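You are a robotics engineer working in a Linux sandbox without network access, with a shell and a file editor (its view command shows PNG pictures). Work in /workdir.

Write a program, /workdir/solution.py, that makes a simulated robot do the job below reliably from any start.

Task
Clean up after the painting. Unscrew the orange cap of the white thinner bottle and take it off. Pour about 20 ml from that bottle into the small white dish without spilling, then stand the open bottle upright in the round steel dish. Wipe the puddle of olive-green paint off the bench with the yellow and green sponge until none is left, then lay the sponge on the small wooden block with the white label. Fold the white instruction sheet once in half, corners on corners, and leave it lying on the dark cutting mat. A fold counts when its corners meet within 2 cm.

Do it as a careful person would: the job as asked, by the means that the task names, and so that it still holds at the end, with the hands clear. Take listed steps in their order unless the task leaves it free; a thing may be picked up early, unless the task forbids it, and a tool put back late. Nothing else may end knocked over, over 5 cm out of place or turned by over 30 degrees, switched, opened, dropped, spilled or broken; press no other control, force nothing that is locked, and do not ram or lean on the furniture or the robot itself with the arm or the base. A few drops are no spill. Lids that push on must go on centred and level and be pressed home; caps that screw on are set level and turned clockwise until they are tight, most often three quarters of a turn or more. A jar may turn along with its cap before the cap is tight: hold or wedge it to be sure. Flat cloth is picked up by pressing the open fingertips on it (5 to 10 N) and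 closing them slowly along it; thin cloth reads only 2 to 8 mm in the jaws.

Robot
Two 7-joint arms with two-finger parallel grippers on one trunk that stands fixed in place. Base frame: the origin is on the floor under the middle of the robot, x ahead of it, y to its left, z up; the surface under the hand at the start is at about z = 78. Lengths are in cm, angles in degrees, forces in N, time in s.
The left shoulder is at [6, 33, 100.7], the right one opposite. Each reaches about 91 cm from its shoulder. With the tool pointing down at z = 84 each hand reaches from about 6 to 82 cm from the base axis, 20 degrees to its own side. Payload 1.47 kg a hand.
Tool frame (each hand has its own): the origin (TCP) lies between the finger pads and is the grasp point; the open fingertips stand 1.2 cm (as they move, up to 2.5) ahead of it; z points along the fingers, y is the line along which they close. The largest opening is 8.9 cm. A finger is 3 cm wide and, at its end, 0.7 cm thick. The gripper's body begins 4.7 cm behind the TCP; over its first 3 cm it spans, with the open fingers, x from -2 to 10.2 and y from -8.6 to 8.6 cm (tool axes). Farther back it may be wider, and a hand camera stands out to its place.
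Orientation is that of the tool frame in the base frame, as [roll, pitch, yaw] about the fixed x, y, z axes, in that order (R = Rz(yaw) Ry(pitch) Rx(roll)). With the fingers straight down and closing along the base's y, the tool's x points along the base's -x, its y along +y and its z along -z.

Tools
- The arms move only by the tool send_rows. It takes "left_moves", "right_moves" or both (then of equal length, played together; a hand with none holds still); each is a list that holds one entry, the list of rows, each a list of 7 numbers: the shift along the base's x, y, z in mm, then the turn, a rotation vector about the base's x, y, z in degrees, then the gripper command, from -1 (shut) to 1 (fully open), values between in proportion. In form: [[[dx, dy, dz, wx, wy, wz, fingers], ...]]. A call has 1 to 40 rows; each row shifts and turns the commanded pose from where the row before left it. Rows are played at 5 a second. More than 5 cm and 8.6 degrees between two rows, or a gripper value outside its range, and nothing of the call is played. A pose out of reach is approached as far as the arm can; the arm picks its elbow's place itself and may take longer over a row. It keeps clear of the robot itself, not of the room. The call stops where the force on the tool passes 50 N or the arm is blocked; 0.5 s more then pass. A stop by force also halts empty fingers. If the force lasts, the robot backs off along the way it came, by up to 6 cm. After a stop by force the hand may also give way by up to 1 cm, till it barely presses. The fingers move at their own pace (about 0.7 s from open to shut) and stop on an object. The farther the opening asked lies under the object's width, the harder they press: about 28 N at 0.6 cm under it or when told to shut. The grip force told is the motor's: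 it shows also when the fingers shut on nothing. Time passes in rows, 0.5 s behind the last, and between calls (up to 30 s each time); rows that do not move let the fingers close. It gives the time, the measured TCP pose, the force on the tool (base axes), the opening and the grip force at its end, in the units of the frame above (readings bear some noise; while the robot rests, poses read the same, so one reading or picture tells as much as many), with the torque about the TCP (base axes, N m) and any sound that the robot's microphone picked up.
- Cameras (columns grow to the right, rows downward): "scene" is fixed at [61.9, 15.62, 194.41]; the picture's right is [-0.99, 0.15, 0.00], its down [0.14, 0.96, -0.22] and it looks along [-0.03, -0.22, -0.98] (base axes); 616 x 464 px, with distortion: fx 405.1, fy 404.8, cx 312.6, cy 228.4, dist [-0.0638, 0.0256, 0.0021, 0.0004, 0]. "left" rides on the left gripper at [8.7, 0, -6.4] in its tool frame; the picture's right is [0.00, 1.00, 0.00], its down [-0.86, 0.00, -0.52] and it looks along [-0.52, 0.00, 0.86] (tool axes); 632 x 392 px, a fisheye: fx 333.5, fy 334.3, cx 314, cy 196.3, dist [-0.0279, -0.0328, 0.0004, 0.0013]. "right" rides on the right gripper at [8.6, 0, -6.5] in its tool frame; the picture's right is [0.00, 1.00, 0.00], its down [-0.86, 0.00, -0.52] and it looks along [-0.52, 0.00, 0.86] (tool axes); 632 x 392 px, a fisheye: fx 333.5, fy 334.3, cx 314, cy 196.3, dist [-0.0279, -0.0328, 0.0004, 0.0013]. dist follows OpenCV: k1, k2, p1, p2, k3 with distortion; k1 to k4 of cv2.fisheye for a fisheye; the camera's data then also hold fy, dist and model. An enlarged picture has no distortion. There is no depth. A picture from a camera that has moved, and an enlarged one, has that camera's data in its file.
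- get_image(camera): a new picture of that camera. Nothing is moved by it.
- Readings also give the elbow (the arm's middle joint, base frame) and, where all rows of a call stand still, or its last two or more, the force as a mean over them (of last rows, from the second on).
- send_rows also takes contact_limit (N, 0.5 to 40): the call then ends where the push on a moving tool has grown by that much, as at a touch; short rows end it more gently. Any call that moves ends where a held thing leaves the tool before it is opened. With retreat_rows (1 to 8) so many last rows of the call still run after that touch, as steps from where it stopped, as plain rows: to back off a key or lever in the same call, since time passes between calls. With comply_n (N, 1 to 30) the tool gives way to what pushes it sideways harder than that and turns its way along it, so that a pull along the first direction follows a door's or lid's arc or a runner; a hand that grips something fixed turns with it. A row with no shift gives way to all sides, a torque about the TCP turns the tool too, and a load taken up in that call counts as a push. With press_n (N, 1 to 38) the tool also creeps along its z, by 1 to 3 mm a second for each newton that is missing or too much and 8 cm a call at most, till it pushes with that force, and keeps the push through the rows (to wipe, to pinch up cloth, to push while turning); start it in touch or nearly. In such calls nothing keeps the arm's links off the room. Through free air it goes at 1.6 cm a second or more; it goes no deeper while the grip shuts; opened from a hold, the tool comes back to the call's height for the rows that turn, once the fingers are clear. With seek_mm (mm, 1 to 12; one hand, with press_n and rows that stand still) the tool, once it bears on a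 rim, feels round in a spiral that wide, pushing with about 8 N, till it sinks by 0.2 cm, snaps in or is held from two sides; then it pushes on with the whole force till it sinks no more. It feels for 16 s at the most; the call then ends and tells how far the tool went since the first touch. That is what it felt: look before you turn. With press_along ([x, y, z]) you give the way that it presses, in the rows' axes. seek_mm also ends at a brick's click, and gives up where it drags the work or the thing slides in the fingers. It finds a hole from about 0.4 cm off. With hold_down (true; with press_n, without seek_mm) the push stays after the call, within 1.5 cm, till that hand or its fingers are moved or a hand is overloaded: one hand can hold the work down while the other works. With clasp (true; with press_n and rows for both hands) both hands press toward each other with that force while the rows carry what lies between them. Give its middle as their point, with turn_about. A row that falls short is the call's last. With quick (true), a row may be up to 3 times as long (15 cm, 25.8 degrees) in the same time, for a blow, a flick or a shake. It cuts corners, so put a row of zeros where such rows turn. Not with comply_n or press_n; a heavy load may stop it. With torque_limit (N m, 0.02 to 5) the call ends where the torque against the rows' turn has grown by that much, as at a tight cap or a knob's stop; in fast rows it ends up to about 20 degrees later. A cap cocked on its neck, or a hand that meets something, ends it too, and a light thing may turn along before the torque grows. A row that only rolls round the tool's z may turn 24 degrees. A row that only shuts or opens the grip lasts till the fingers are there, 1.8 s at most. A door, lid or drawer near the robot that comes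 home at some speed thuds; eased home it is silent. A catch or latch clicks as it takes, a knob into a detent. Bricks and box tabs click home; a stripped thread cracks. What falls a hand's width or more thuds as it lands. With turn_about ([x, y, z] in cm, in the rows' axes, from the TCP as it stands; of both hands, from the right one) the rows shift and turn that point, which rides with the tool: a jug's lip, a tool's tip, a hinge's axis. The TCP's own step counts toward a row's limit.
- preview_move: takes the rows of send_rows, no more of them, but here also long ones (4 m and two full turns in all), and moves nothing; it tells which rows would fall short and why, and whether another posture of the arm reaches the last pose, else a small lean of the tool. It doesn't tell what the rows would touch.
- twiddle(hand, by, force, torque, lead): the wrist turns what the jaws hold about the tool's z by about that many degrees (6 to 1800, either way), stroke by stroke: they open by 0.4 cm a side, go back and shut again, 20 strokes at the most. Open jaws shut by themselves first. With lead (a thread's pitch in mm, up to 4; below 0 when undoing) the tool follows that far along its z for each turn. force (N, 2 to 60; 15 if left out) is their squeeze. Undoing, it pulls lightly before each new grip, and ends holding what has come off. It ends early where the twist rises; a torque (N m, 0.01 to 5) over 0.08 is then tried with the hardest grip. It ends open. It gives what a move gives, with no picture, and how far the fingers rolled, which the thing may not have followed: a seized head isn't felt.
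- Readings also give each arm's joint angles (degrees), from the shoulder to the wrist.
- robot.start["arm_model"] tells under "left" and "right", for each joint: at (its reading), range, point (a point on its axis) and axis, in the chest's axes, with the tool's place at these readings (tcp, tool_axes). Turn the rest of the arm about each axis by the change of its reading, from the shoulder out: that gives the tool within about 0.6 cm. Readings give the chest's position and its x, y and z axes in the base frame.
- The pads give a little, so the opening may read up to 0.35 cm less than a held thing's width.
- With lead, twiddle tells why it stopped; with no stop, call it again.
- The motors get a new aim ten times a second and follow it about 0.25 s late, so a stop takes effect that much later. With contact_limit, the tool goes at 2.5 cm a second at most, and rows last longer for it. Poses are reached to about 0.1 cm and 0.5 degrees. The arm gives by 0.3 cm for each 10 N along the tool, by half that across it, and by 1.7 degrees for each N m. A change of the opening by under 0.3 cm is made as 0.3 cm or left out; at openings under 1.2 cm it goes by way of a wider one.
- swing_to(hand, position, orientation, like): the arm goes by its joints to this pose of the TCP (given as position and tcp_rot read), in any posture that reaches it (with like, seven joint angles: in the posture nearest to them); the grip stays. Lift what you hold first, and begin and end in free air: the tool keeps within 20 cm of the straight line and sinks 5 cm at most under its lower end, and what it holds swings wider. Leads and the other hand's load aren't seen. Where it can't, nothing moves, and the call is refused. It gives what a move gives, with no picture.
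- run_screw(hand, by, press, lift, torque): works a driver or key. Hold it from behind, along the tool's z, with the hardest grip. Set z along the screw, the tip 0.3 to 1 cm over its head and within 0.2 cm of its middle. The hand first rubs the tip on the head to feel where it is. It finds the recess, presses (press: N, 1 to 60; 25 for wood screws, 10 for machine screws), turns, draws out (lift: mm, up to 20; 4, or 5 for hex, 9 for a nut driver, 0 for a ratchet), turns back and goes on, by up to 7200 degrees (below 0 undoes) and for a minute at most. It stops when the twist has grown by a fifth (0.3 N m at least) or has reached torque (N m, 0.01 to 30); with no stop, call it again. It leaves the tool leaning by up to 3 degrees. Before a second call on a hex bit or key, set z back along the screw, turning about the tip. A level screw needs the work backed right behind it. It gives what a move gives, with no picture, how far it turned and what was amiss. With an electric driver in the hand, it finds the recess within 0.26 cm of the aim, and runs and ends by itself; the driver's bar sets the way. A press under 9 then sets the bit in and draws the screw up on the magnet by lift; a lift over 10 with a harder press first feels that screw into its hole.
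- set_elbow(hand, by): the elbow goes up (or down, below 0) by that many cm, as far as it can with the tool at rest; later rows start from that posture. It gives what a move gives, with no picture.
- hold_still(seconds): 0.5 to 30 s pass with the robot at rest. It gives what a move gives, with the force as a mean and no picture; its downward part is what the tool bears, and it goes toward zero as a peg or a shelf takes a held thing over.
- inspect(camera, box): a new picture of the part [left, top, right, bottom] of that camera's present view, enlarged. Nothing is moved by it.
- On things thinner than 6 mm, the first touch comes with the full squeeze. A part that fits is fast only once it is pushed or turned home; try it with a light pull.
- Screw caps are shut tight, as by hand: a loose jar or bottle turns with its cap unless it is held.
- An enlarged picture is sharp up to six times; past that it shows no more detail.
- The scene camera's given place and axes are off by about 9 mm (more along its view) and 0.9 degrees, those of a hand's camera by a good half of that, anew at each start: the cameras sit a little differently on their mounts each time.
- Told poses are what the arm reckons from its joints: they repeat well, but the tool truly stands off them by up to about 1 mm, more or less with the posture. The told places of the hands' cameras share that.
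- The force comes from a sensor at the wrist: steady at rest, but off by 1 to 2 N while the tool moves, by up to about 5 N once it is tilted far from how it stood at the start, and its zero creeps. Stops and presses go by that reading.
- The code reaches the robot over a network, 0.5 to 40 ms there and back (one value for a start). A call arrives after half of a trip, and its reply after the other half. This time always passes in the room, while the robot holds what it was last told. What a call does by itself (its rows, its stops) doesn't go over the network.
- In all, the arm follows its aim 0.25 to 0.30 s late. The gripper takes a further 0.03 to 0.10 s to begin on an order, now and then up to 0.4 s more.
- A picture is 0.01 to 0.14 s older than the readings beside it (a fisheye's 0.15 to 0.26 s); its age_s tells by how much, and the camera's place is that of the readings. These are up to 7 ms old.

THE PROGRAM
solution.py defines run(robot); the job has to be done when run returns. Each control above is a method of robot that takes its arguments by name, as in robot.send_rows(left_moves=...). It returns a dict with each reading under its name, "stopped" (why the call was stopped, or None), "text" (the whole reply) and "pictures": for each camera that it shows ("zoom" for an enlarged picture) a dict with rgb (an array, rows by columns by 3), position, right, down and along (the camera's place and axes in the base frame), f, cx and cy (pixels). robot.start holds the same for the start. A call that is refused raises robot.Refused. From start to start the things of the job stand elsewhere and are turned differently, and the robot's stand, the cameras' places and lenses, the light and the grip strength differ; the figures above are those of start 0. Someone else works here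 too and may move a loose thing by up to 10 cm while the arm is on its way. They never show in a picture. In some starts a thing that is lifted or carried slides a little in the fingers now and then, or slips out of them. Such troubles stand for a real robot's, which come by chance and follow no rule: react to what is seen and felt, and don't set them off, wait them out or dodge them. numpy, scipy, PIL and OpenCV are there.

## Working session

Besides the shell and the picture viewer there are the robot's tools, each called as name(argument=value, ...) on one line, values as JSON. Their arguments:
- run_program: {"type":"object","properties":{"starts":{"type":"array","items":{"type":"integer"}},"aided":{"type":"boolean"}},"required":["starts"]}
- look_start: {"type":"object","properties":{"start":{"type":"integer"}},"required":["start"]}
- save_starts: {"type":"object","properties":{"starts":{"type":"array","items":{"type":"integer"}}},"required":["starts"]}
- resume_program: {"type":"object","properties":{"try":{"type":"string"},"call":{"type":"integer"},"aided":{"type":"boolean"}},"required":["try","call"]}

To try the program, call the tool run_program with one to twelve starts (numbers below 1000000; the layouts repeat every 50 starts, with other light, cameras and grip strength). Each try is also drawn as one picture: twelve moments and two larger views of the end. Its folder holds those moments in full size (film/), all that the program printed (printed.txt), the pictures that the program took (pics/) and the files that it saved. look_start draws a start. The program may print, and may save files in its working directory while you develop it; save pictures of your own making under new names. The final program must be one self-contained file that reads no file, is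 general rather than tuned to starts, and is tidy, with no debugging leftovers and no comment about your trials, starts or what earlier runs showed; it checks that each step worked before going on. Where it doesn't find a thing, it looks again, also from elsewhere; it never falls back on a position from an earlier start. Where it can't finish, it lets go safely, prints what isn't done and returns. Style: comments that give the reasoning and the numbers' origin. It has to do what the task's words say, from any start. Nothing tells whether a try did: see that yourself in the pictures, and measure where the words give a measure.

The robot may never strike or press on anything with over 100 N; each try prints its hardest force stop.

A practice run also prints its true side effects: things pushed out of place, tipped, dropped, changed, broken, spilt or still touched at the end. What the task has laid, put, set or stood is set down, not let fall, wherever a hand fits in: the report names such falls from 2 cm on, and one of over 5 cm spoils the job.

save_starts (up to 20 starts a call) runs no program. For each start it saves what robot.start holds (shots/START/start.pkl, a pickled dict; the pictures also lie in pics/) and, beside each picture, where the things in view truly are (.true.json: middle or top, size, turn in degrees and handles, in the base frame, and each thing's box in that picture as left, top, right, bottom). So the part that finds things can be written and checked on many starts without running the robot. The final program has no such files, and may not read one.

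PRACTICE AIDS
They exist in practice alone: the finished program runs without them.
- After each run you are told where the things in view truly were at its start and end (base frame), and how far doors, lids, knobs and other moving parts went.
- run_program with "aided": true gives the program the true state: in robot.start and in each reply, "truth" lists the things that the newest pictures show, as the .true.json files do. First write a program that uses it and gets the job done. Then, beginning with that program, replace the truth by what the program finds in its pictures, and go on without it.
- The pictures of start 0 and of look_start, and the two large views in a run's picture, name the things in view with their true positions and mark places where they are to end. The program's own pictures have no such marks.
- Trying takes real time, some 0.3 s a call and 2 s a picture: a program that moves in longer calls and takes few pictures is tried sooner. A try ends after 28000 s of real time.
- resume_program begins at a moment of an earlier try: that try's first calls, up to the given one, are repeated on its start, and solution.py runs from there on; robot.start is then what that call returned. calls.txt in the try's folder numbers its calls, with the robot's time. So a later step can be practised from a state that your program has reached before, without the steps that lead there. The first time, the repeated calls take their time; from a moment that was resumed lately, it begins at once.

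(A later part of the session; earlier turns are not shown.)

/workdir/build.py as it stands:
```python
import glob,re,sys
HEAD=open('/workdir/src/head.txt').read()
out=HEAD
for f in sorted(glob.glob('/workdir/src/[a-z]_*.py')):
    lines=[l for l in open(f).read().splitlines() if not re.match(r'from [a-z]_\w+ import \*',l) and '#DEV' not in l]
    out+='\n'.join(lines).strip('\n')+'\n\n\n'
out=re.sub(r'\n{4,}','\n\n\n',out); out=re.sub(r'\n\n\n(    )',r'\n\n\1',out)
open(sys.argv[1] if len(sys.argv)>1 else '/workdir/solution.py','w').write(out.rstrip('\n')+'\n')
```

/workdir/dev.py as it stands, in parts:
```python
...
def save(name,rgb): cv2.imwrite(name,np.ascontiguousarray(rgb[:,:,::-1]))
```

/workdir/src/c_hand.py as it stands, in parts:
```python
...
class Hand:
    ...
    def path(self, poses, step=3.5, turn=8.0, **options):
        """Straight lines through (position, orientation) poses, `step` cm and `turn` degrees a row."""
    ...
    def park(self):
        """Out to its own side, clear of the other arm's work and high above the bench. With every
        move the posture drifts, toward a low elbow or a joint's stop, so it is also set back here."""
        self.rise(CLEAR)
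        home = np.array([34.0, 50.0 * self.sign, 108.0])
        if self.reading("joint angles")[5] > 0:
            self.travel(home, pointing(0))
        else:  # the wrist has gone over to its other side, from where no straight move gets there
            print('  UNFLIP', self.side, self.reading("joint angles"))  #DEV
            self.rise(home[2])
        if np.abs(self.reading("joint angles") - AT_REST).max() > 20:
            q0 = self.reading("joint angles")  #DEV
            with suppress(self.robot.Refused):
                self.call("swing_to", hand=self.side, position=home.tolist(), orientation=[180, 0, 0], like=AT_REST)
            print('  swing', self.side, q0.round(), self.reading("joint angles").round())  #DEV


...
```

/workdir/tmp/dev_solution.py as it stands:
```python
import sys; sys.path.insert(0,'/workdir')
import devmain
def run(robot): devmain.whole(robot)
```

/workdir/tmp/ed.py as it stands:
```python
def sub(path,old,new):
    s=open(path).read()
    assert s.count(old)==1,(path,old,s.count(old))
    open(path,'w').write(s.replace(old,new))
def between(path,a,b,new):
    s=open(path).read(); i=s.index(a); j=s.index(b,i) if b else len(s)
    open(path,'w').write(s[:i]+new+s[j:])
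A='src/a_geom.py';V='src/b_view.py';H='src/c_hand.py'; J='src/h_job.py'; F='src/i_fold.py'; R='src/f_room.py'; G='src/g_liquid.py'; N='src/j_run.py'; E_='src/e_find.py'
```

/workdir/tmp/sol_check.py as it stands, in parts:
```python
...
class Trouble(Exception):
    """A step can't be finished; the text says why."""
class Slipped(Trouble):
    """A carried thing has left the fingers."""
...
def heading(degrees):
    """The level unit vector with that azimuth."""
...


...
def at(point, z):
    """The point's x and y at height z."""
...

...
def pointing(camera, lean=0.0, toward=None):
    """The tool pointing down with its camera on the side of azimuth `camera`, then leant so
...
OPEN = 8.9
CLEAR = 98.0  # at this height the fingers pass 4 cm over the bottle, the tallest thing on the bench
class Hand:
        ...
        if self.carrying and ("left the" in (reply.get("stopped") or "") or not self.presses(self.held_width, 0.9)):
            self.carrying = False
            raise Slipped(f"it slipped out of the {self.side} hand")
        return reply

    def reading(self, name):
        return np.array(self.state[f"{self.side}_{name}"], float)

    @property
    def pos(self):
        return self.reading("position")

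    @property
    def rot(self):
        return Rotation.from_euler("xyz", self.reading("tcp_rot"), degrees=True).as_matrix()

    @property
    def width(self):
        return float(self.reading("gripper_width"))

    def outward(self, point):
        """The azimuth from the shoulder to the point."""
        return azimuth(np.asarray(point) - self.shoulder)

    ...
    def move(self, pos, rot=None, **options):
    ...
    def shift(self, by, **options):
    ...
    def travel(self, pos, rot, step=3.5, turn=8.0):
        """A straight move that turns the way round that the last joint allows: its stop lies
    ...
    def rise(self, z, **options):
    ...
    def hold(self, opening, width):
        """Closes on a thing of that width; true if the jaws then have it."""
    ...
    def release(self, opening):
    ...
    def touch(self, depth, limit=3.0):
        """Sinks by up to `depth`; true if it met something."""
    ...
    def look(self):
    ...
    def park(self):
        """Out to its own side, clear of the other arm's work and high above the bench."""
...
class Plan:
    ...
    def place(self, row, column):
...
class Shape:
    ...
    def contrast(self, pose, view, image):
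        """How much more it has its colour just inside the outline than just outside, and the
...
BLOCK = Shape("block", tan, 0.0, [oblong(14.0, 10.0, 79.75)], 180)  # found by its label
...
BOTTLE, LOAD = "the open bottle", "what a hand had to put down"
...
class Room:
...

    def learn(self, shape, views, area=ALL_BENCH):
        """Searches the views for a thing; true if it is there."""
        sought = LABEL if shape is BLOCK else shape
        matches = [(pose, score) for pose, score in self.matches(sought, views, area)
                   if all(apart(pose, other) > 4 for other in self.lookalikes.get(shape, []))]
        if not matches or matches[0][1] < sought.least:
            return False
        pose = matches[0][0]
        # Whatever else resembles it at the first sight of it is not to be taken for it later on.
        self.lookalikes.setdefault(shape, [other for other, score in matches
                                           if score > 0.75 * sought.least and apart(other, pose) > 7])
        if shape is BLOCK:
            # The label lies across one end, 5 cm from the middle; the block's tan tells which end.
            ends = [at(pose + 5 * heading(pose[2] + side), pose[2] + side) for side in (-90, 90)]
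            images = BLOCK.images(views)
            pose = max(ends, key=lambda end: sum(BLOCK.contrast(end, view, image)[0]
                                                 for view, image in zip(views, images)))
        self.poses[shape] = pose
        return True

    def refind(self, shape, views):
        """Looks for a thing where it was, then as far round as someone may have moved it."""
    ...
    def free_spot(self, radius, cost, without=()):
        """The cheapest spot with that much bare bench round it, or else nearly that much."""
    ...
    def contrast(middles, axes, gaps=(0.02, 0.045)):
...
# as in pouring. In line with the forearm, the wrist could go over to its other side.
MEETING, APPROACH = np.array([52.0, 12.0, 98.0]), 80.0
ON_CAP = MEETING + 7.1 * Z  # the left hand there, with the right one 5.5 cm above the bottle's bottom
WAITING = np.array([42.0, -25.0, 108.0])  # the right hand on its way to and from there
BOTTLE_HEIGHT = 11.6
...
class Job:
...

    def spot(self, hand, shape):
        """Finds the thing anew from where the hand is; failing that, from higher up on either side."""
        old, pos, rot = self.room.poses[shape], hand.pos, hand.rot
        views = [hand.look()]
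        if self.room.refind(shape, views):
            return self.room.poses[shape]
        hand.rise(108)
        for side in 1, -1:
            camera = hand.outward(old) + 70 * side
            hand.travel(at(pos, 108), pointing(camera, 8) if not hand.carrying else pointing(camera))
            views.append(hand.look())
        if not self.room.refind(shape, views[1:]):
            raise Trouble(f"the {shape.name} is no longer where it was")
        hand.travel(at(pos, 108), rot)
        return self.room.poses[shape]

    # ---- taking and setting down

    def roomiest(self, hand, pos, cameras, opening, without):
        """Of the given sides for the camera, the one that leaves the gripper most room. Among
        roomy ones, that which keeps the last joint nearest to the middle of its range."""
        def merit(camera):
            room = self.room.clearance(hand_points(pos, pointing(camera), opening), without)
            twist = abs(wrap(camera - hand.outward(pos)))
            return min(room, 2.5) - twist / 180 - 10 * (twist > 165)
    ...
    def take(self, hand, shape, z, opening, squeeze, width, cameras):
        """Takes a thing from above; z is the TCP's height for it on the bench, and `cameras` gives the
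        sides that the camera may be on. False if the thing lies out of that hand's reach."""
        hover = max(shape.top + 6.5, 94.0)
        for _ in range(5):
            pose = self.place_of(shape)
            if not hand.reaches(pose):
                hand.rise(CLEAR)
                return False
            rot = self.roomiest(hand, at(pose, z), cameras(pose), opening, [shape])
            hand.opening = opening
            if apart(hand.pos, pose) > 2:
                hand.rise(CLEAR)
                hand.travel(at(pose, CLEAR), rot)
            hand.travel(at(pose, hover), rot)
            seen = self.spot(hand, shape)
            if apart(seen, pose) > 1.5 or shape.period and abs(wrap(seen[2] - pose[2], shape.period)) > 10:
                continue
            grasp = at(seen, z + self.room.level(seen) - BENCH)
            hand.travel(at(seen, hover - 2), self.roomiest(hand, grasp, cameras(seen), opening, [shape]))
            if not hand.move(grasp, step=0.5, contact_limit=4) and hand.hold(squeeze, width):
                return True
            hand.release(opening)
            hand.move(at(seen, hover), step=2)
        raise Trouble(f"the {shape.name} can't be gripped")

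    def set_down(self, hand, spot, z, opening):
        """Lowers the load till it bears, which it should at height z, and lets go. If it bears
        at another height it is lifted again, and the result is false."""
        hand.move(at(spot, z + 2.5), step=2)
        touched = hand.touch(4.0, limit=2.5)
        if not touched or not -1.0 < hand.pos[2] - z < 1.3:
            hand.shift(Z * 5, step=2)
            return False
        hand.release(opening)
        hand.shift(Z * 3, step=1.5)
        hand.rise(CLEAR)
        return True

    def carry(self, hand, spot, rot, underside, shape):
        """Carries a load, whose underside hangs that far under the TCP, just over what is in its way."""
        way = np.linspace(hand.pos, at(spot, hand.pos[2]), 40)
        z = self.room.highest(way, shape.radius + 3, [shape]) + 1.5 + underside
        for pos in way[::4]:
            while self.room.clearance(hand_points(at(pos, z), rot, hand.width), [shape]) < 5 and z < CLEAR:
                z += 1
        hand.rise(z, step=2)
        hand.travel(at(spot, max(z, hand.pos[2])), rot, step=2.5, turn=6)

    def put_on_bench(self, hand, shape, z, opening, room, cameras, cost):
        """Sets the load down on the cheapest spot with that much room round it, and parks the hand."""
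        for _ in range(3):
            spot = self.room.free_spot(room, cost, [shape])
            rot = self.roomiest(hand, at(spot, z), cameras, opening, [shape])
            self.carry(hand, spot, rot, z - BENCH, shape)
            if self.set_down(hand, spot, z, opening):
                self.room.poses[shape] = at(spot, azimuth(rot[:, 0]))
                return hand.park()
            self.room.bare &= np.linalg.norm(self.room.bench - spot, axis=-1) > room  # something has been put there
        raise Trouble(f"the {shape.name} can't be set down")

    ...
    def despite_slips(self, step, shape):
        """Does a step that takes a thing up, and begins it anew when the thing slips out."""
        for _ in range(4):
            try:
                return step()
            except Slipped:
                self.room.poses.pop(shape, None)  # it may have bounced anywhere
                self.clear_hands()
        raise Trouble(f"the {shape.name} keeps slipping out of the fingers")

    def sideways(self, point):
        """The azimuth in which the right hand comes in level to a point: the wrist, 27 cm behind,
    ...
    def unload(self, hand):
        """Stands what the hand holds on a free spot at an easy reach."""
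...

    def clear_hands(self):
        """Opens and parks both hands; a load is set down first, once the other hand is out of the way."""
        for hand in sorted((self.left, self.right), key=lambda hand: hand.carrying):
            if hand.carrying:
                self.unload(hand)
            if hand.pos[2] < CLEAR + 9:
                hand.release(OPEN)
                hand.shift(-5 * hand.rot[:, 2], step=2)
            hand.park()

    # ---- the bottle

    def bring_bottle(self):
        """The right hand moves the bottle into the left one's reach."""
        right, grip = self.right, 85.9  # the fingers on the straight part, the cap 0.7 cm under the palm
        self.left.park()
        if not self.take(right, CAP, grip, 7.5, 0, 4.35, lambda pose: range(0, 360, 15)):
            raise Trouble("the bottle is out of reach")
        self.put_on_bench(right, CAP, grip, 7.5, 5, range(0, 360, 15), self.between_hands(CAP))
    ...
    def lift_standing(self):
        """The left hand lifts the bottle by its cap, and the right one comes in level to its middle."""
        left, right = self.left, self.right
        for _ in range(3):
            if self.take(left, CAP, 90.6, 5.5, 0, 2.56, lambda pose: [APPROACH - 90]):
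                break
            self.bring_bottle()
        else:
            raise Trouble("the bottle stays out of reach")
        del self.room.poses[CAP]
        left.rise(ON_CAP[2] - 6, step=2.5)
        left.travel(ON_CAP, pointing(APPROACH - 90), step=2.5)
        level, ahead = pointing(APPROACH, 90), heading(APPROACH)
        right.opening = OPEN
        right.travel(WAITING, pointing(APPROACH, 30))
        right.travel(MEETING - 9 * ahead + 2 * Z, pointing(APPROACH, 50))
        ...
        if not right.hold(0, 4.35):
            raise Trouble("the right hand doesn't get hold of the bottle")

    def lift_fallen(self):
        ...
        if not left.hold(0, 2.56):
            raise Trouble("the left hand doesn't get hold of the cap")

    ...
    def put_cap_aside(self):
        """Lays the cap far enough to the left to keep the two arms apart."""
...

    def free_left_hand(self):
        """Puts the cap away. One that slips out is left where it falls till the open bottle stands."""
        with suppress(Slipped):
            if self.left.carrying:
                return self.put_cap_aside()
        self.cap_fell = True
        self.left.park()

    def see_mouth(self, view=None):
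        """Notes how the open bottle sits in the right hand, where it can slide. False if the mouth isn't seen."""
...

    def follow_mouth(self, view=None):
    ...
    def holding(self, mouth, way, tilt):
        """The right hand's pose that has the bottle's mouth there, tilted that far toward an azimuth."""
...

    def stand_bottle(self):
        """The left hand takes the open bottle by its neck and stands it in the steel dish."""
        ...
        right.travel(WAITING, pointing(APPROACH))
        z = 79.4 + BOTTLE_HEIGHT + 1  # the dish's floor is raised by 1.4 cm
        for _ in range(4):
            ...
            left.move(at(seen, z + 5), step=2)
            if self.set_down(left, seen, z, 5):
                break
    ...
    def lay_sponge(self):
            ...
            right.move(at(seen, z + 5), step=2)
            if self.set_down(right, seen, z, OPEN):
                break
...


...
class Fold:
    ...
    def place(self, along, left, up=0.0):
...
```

```bash
cd /workdir && cat tmp/lv.py; ls runs/040_start2020/pics | tail -30; grep -n -i -A12 "INJECT moved block" runs/040_start2020/log.txt | head -40
python - <<'E'
import sys; sys.path[:0]=['/workdir','/workdir/tmp','/workdir/src']
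from PIL import Image
import glob
fs=[f'/workdir/runs/040_start2020/pics/{n}_right.png' for n in (192,195,197)]
ims=[Image.open(f).convert('RGB') for f in fs]
W=Image.new('RGB',(632*2,392*2))
for i,im in enumerate(ims): W.paste(im,(632*(i%2),392*(i//2)))
W.save('/workdir/tmp/m.png')
E
```

```text
import sys,json,glob,re,os; sys.path.insert(0,'/workdir')
from dev import *
from i_fold import *
def load(run):
    d=f'/workdir/runs/{run}'
    m=np.array(re.search(r'calib.*\[(.*)\]',open(d+'/log.txt').read()).group(1).split(),float); M={'left':m[:6],'right':m[6:]}
    P={}
    for f in sorted(glob.glob(d+'/pics/*.json')):
        n=os.path.basename(f)[:-5]
        if 'true' in n or 'scene' in n: continue
        p=json.load(open(f)); p['rgb']=cv2.imread(f[:-5]+'.png')[:,:,::-1]; P[n]=p
    tone={s:tone_of([View(P[n]) for n in P if n.endswith(s) and int(n[:3])<20]) for s in M}
    def view(n,side=None):
        s=side or n[4:]; return View(P[n],M[s],tone[s])
    return P,view
227_right.json
227_right.png
229_right.json
229_right.png
241_left.json
241_left.png
245_left.json
245_left.png
248_left.json
248_left.png
260_right.json
260_right.png
265_left.json
265_left.png
274_right.json
274_right.png
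280_left.json
280_left.png
283_right.json
283_right.png
285_right.json
285_right.png
287_right.json
287_right.png
289_right.json
289_right.png
291_right.json
291_right.png
328_left.json
328_left.png
101:  INJECT moved block [ 32.91 -44.05  18.83]
102-  NOT found block [(array([ 22.14, -37.81,  90.  ]), 0.0)] (array([ 32.91, -44.05,  18.83]), 7)
103-  NOT found block [(array([ 14.33, -33.63, 108.91]), np.float64(0.0324883759021759))] (array([ 32.91, -44.05,  18.83]), 17)
104-  NOT found block [(array([ 21.1 , -36.64,  89.03]), np.float64(0.30025678873062134))] (array([ 32.91, -44.05,  18.83]), 7)
105-  NOT found block [(array([ 12.88, -49.84,  -0.1 ]), np.float64(0.32120126485824585))] (array([ 32.91, -44.05,  18.83]), 17)
106-FAIL laying the sponge on the block Trouble('the block is no longer where it was') "/workdir/src/h_job.py", line 580, in lay_sponge     seen = self.spot(right, BLOCK)   
107-  STOP right 28 (right hand): the force on the tool changed by as much as was asked; the commanded pose now 
108-DONE clearing the hands 408.2
109-  INJECT moved sheet [71.77 11.53  4.9 ]
110-  found sheet [68.7   7.76  3.67] [0.37]
111-  found sheet [65.78  7.54  3.77] [0.53, 0.31, 0.22]
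112-  found sheet [65.74  7.59  3.92] [0.66, 0.38, 0.34, 0.31]
113-  plan 0 2.5 0 46Traceback (most recent call last):
  File "<stdin>", line 5, in <module>
    fp = builtins.open(filename, "rb")
FileNotFoundError: [Errno 2] No such file or directory: '/workdir/runs/040_start2020/pics/192_right.png'
```

View /workdir/tmp/m.png

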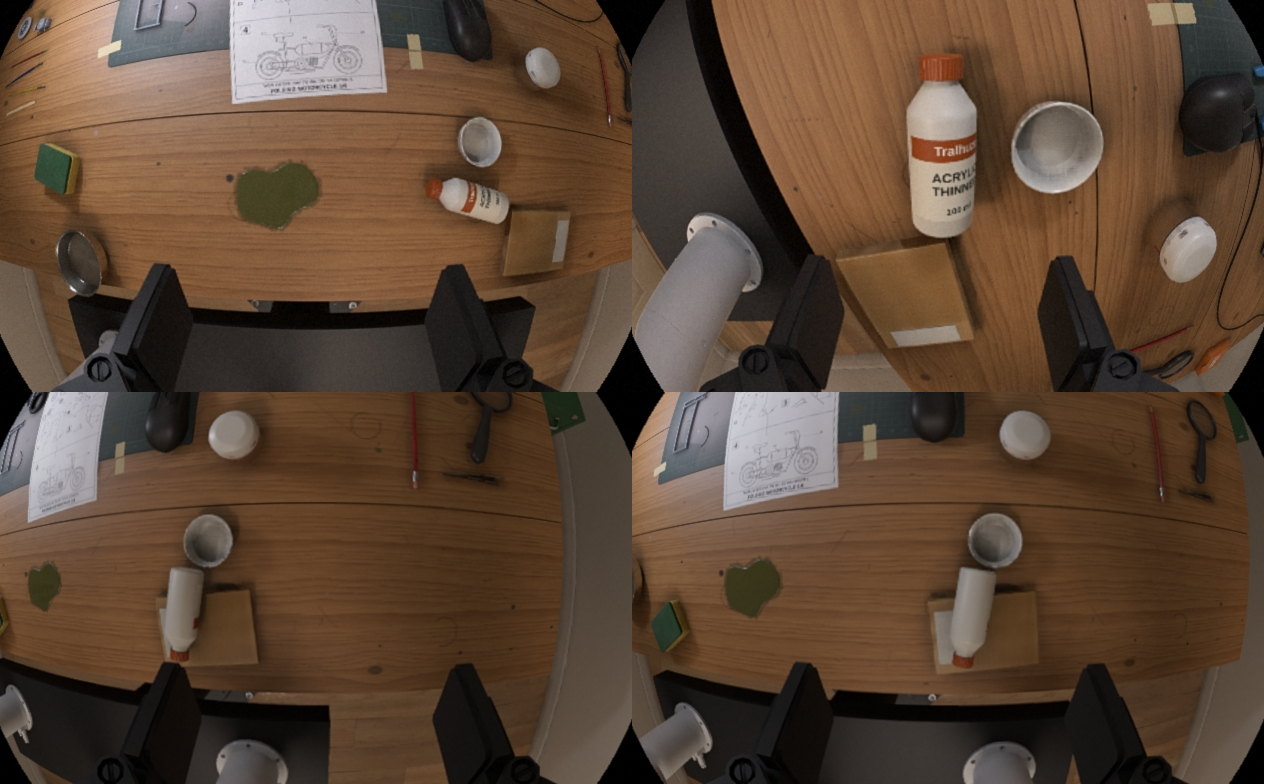

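```bash
cd /workdir && ls runs/040_start2020/pics | grep png | tr '\n' ' '; sed -n 90,106p runs/040_start2020/log.txt; grep -n "" runs/040_start2020/calls.txt | sed -n 185,202p | cut -c1-150
```

```text
000_left.png 000_right.png 000_scene.png 002_left.png 004_right.png 007_left.png 009_left.png 013_right.png 016_right.png 021_left.png 025_left.png 056_zoom.png 060_right.png 062_right.png 066_zoom.png 068_zoom.png 070_zoom.png 073_zoom.png 075_zoom.png 077_zoom.png 079_zoom.png 081_zoom.png 084_zoom.png 086_zoom.png 088_zoom.png 090_zoom.png 092_zoom.png 094_zoom.png 097_zoom.png 099_zoom.png 101_zoom.png 103_zoom.png 105_zoom.png 107_zoom.png 110_zoom.png 112_zoom.png 117_zoom.png 128_left.png 131_left.png 133_left.png 137_left.png 144_zoom.png 150_left.png 152_left.png 154_left.png 158_right.png 160_right.png 162_right.png 167_right.png 171_right.png 175_right.png 184_zoom.png 207_zoom.png 218_zoom.png 223_right.png 227_right.png 229_right.png 241_left.png 245_left.png 248_left.png 260_right.png 265_left.png 274_right.png 280_left.png 283_right.png 285_right.png 287_right.png 289_right.png 291_right.png 328_left.png   hold right 4.56 8.0
  paint 0 27.887 283.6
  plan 0 [array([37.5 , 11.53]), array([38.25,  7.28]), array([37.75, 15.28])]
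  STOP right 4 (right hand): the force on the tool changed by as much as was asked; the commanded pose now l
  STOP right 4 (right hand): the force on the tool changed by as much as was asked; the commanded pose now l
  STOP right 4 (right hand): the force on the tool changed by as much as was asked; the commanded pose now l
  paint 1 0.289 340.0
  plan 30 [array([41.75,  8.28])]
  STOP right 4 (right hand): the force on the tool changed by as much as was asked; the commanded pose now l
  paint 2 0.0 364.6
DONE wiping up the paint 364.6
  INJECT moved block [ 32.91 -44.05  18.83]
  NOT found block [(array([ 22.14, -37.81,  90.  ]), 0.0)] (array([ 32.91, -44.05,  18.83]), 7)
  NOT found block [(array([ 14.33, -33.63, 108.91]), np.float64(0.0324883759021759))] (array([ 32.91, -44.05,  18.83]), 17)
  NOT found block [(array([ 21.1 , -36.64,  89.03]), np.float64(0.30025678873062134))] (array([ 32.91, -44.05,  18.83]), 7)
  NOT found block [(array([ 12.88, -49.84,  -0.1 ]), np.float64(0.32120126485824585))] (array([ 32.91, -44.05,  18.83]), 17)
FAIL laying the sponge on the block Trouble('the block is no longer where it was') "/workdir/src/h_job.py", line 580, in lay_sponge     seen = self.spot(right, BLOCK)   
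185:185 358.6 s send_rows
186:186 361.4 s send_rows
187:187 361.8 s inspect
188:188 364.6 s send_rows
189:189 366.4 s send_rows
190:190 367.4 s send_rows
191:191 371.4 s send_rows
192:192 371.8 s get_image
193:193 374.1 s send_rows
194:194 375.6 s send_rows
195:195 376.1 s get_image
196:196 380.4 s send_rows
197:197 380.9 s get_image
198:198 382.0 s send_rows
199:199 386.0 s send_rows
200:200 394.6 s send_rows
201:201 400.7 s send_rows
202:202 401.9 s send_rows
```

```bash
cd /workdir && cat > tmp/mont.py <<'E'
import sys
from PIL import Image
d=sys.argv[1]; names=sys.argv[2:]
ims=[Image.open(f'/workdir/runs/{d}/pics/{n}.png').convert('RGB') for n in names]
W=Image.new('RGB',(632*2,392*((len(ims)+1)//2)))
for i,im in enumerate(ims): im.thumbnail((632,392)); W.paste(im,(632*(i%2),392*(i//2)))
W.save('/workdir/tmp/m.png')
E
python tmp/mont.py 040_start2020 223_right 227_right 229_right 162_right
```

```text
(no output)
```

View /workdir/tmp/m.png

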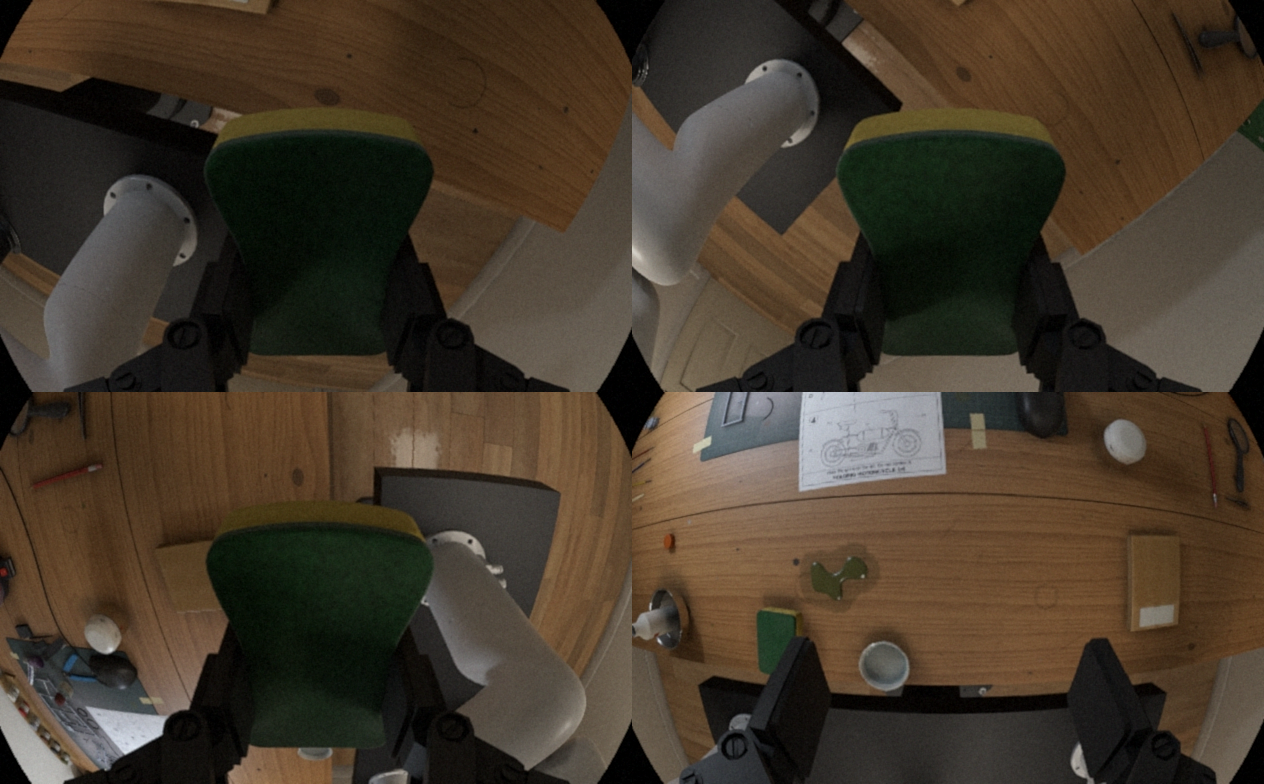

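```bash
cd /workdir && grep -h "set down" runs/04[0]_*/log.txt runs/03[5-9]_*/log.txt 2>/dev/null | awk '{printf "%s %.2f; ", $3,$4}'; echo; python - <<'E'
import sys; sys.path.insert(0,'/workdir/tmp')
from ed import *
sub(H,"AT_REST).max() > 20:","AT_REST).max() > 10:")
sub(H,'''    def outward(self, point):''','''    @property
    def loaded(self):
        """Whether the jaws press on anything at all, be it at another width than they took it."""
        return self.width > 1 and self.reading("gripper_force") >= 1.5

    def outward(self, point):''')
sub(J,"np.array([52.0, 12.0, 98.0]), 80.0","np.array([52.0, 12.0, 98.0]), 90.0")
between(J,"    def spot(self","    # ---- taking and setting down",'''    def spot(self, hand, shape):
        """Finds the thing anew from where the hand is; failing that, from higher up on either side."""
        old, pos, rot = at(self.room.poses[shape], 108), at(hand.pos, 108), hand.rot
        if self.room.refind(shape, [hand.look()]):
            return self.room.poses[shape]
        hand.rise(108)
        views = []
        for camera in hand.outward(old) + np.array([70, -70]):
            # A load leaves the camera a strip of the bench only 11 cm deep, so it steps across the old place.
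            stops = [(old + step * heading(camera), pointing(camera)) for step in (-13, -4, 5)]
            for stop in stops if hand.carrying else [(pos, pointing(camera, 8))]:
                hand.travel(*stop)
                views.append(hand.look())
        if not self.room.refind(shape, views):
            raise Trouble(f"the {shape.name} is no longer where it was")
        hand.travel(pos, rot)
        return self.room.poses[shape]

''')
between(J,"    def set_down(self","        hand.release(opening)\n        hand.shift(Z * 3",'''    def set_down(self, hand, spot, z, slack, opening):
        """Lowers the load till it bears and lets go. It should bear at height z, or up to `slack` higher
        if it has slid in the fingers. If it doesn't, it is lifted again, and the result is false."""
        hand.move(at(spot, z + slack + 1.2), step=2)
        touched = hand.touch(slack + 2.7, limit=2.5)
        print('  set down', touched, hand.pos[2] - z)  #DEV
        if not touched or not -1.0 < hand.pos[2] - z < slack:
            hand.shift(Z * 5, step=2)
            return False
''')
sub(J,"[shape]) + 1.5 + underside","[shape]) + 2.5 + underside")
sub(J,'''        for _ in range(3):
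            spot = self.room.free_spot(room, cost, [shape])''','''        for slack in 1.3, 2.5, 2.5:  # bearing too high at a second place means that it hangs lower
            spot = self.room.free_spot(room, cost, [shape])''')
sub(J,"self.set_down(hand, spot, z, opening):","self.set_down(hand, spot, z, slack, opening):")
sub(J,"if self.set_down(left, seen, z, 5):","if self.set_down(left, seen, z, 1.8, 5):  # on the rim it would bear 2.75 cm higher")
sub(J,"self.set_down(right, seen, z, OPEN)","self.set_down(right, seen, z, 2.2, OPEN)")
sub(J,'''                self.room.poses.pop(shape, None)  # it may have bounced anywhere
                self.clear_hands()
''','''                self.clear_hands()
                for lost in shape, LOAD:  # it may have bounced anywhere
                    self.room.poses.pop(lost, None)
''')
between(J,"    def clear_hands(self","    # ---- the bottle",'''    def clear(self, hand):
        """Opens and parks a hand; what it still holds is set down first."""
        hand.carrying = False
        if hand.loaded:
            self.unload(hand)
        if hand.pos[2] < CLEAR + 9:
            hand.release(OPEN)
            hand.shift(-5 * hand.rot[:, 2], step=2)
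        hand.park()

    def clear_hands(self):
        """Clears an empty hand first, so that it is out of the other's way."""
        left, right = self.left, self.right
        if left.loaded and right.loaded and np.linalg.norm(left.pos - right.pos) < 9:  # both are on the bottle
            (left if right.carrying else right).release(OPEN)
        for hand in sorted((left, right), key=lambda hand: hand.loaded):
            self.clear(hand)

''')
sub(J,'raise Trouble("the right hand doesn\'t get hold of the bottle")','raise Slipped("the bottle isn\'t in the right hand")')
sub(J,'raise Trouble("the left hand doesn\'t get hold of the cap")','raise Slipped("the cap isn\'t in the left hand")')
between(J,"    def free_left_hand","    def see_mouth",'''    def free_left_hand(self):
        """Puts the cap away. One that slips out is left where it falls till the open bottle stands."""
        with suppress(Trouble):
            if self.left.carrying:
                return self.put_cap_aside()
        self.cap_fell = not self.left.loaded
        self.clear(self.left)

''')
between(J,"    def stand_bottle","        z = 79.4 + BOTTLE_HEIGHT",'''    def hand_over(self):
        """The right hand rights the open bottle, and the left one takes it by its neck."""
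        left, right = self.left, self.right
        mouth = MEETING + 6.1 * Z
        right.travel(MEETING, pointing(APPROACH, 45), step=2.5, turn=5)
        right.travel(*self.holding(mouth, APPROACH, 0), turn=5)
        left.opening = 4.5
        for _ in range(3):
            self.follow_mouth()
            right.move(*self.holding(mouth, APPROACH, 0), step=1)
            left.travel(mouth + 6 * Z, pointing(APPROACH))
            left.move(mouth + Z, step=1.5)  # the fingertips then cover the neck's 1.5 cm
            if left.hold(0, 2.05):
                break
            left.release(4.5)
            left.shift(6 * Z, step=1.5)
        else:
            raise Trouble("the left hand doesn't get hold of the neck")
        right.release(OPEN)
        right.shift(-7 * heading(APPROACH), step=2)
        right.travel(WAITING, pointing(APPROACH))

    def stand_bottle(self):
        """Held from the side, the bottle can't be lowered into the dish, so it goes there hanging by its neck."""
        left = self.left
        self.hand_over()
''')
sub(R,'''            # The label lies across one end, 5 cm from the middle; the block's tan tells which end.
            ends = [at(pose + 5 * heading(pose[2] + side), pose[2] + side) for side in (-90, 90)]
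            images = BLOCK.images(views)
            pose = max(ends, key=lambda end: sum(BLOCK.contrast(end, view, image)[0]
                                                 for view, image in zip(views, images)))
''','''            pose = self.block_at(pose, views)
''')
sub(R,'''    def learn(self, shape''','''    def block_at(self, label, views):
        """The label lies across one end of the block, 5 cm from its middle. The block's tan tells
        which end; where little of it shows, the way it lay before does."""
        images = BLOCK.images(views)

        def merit(pose):
            seen = [BLOCK.contrast(pose, view, image) for view, image in zip(views, images)]
            as_before = np.cos(np.radians(pose[2] - self.poses[BLOCK][2])) if BLOCK in self.poses else 0
            print('  block end', round(pose[2]), round(sum(c * s for c, s in seen) / sum(s for _, s in seen), 2), round(as_before, 1))  #DEV
            return sum(contrast * share for contrast, share in seen) / sum(share for _, share in seen) + 0.1 * as_before

        return max((at(label + 5 * heading(label[2] + side), label[2] + side) for side in (-90, 90)), key=merit)

    def learn(self, shape''')
E
python build.py tmp/sol_check.py && python -c "
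import sys; sys.path.insert(0,'tmp'); import sol_check" && echo ok
```

```text
True 0.03; True 0.03; True 0.04; True -0.01; True 0.19; True -0.13; True 0.02; True -0.04; True -0.19; True -0.07; True 0.07; True 0.03; True -0.01; True -0.13; True 0.03; True 0.02; True 0.19; True -0.21; True 0.09; True 0.08; True 0.23; True -0.50; True -0.05; True 0.23; True -0.08; True -0.33; True 0.18; True 0.12; True -0.09; True -0.07; True 0.01; True 0.18; True 0.04; True 1.53; True 1.55; True 1.53; the 0.00; True 0.63; opening 0.00; True -0.02; True -0.13; True 0.04; True 0.03; True 0.02; True -0.01; True -0.16; True 0.08; True 0.01; True 0.11; True -0.07; True -0.20; True 0.03; True -0.01; True 0.13; True -0.01; True -0.19; True 0.07; True 0.01; True 0.45; True 0.24; True -0.29; True 0.03; True 0.02; True 0.19; True -0.21; True 0.02; True 0.21; True -0.04; True 0.10; True 0.01; True 0.01; True -0.19; True 0.11; True 0.02; True 0.11; True -0.10; True -0.05; True 0.09; True 0.04; True 0.04; True -0.09; True 0.02; True 0.05; True -0.01; True 0.25; True -0.11; True -0.10; True 0.01; True -0.01; True -0.09; True -0.02; True -0.08; True 0.08; True -0.01; True -0.10; True -0.27; True 0.02; True 0.01; True -0.15; True 0.03; True -0.10; True -0.10; True -0.12; True 0.30; True -0.04; True 0.04; True -0.02; True 0.66; True 0.16; True 0.68; True 0.05; True -0.02; True 0.60; 
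ok
```

```bash
cd /workdir && cp -r src tmp/src_backup_0940 && cp tmp/dev_solution.py solution.py
```

```text
(no output)
```

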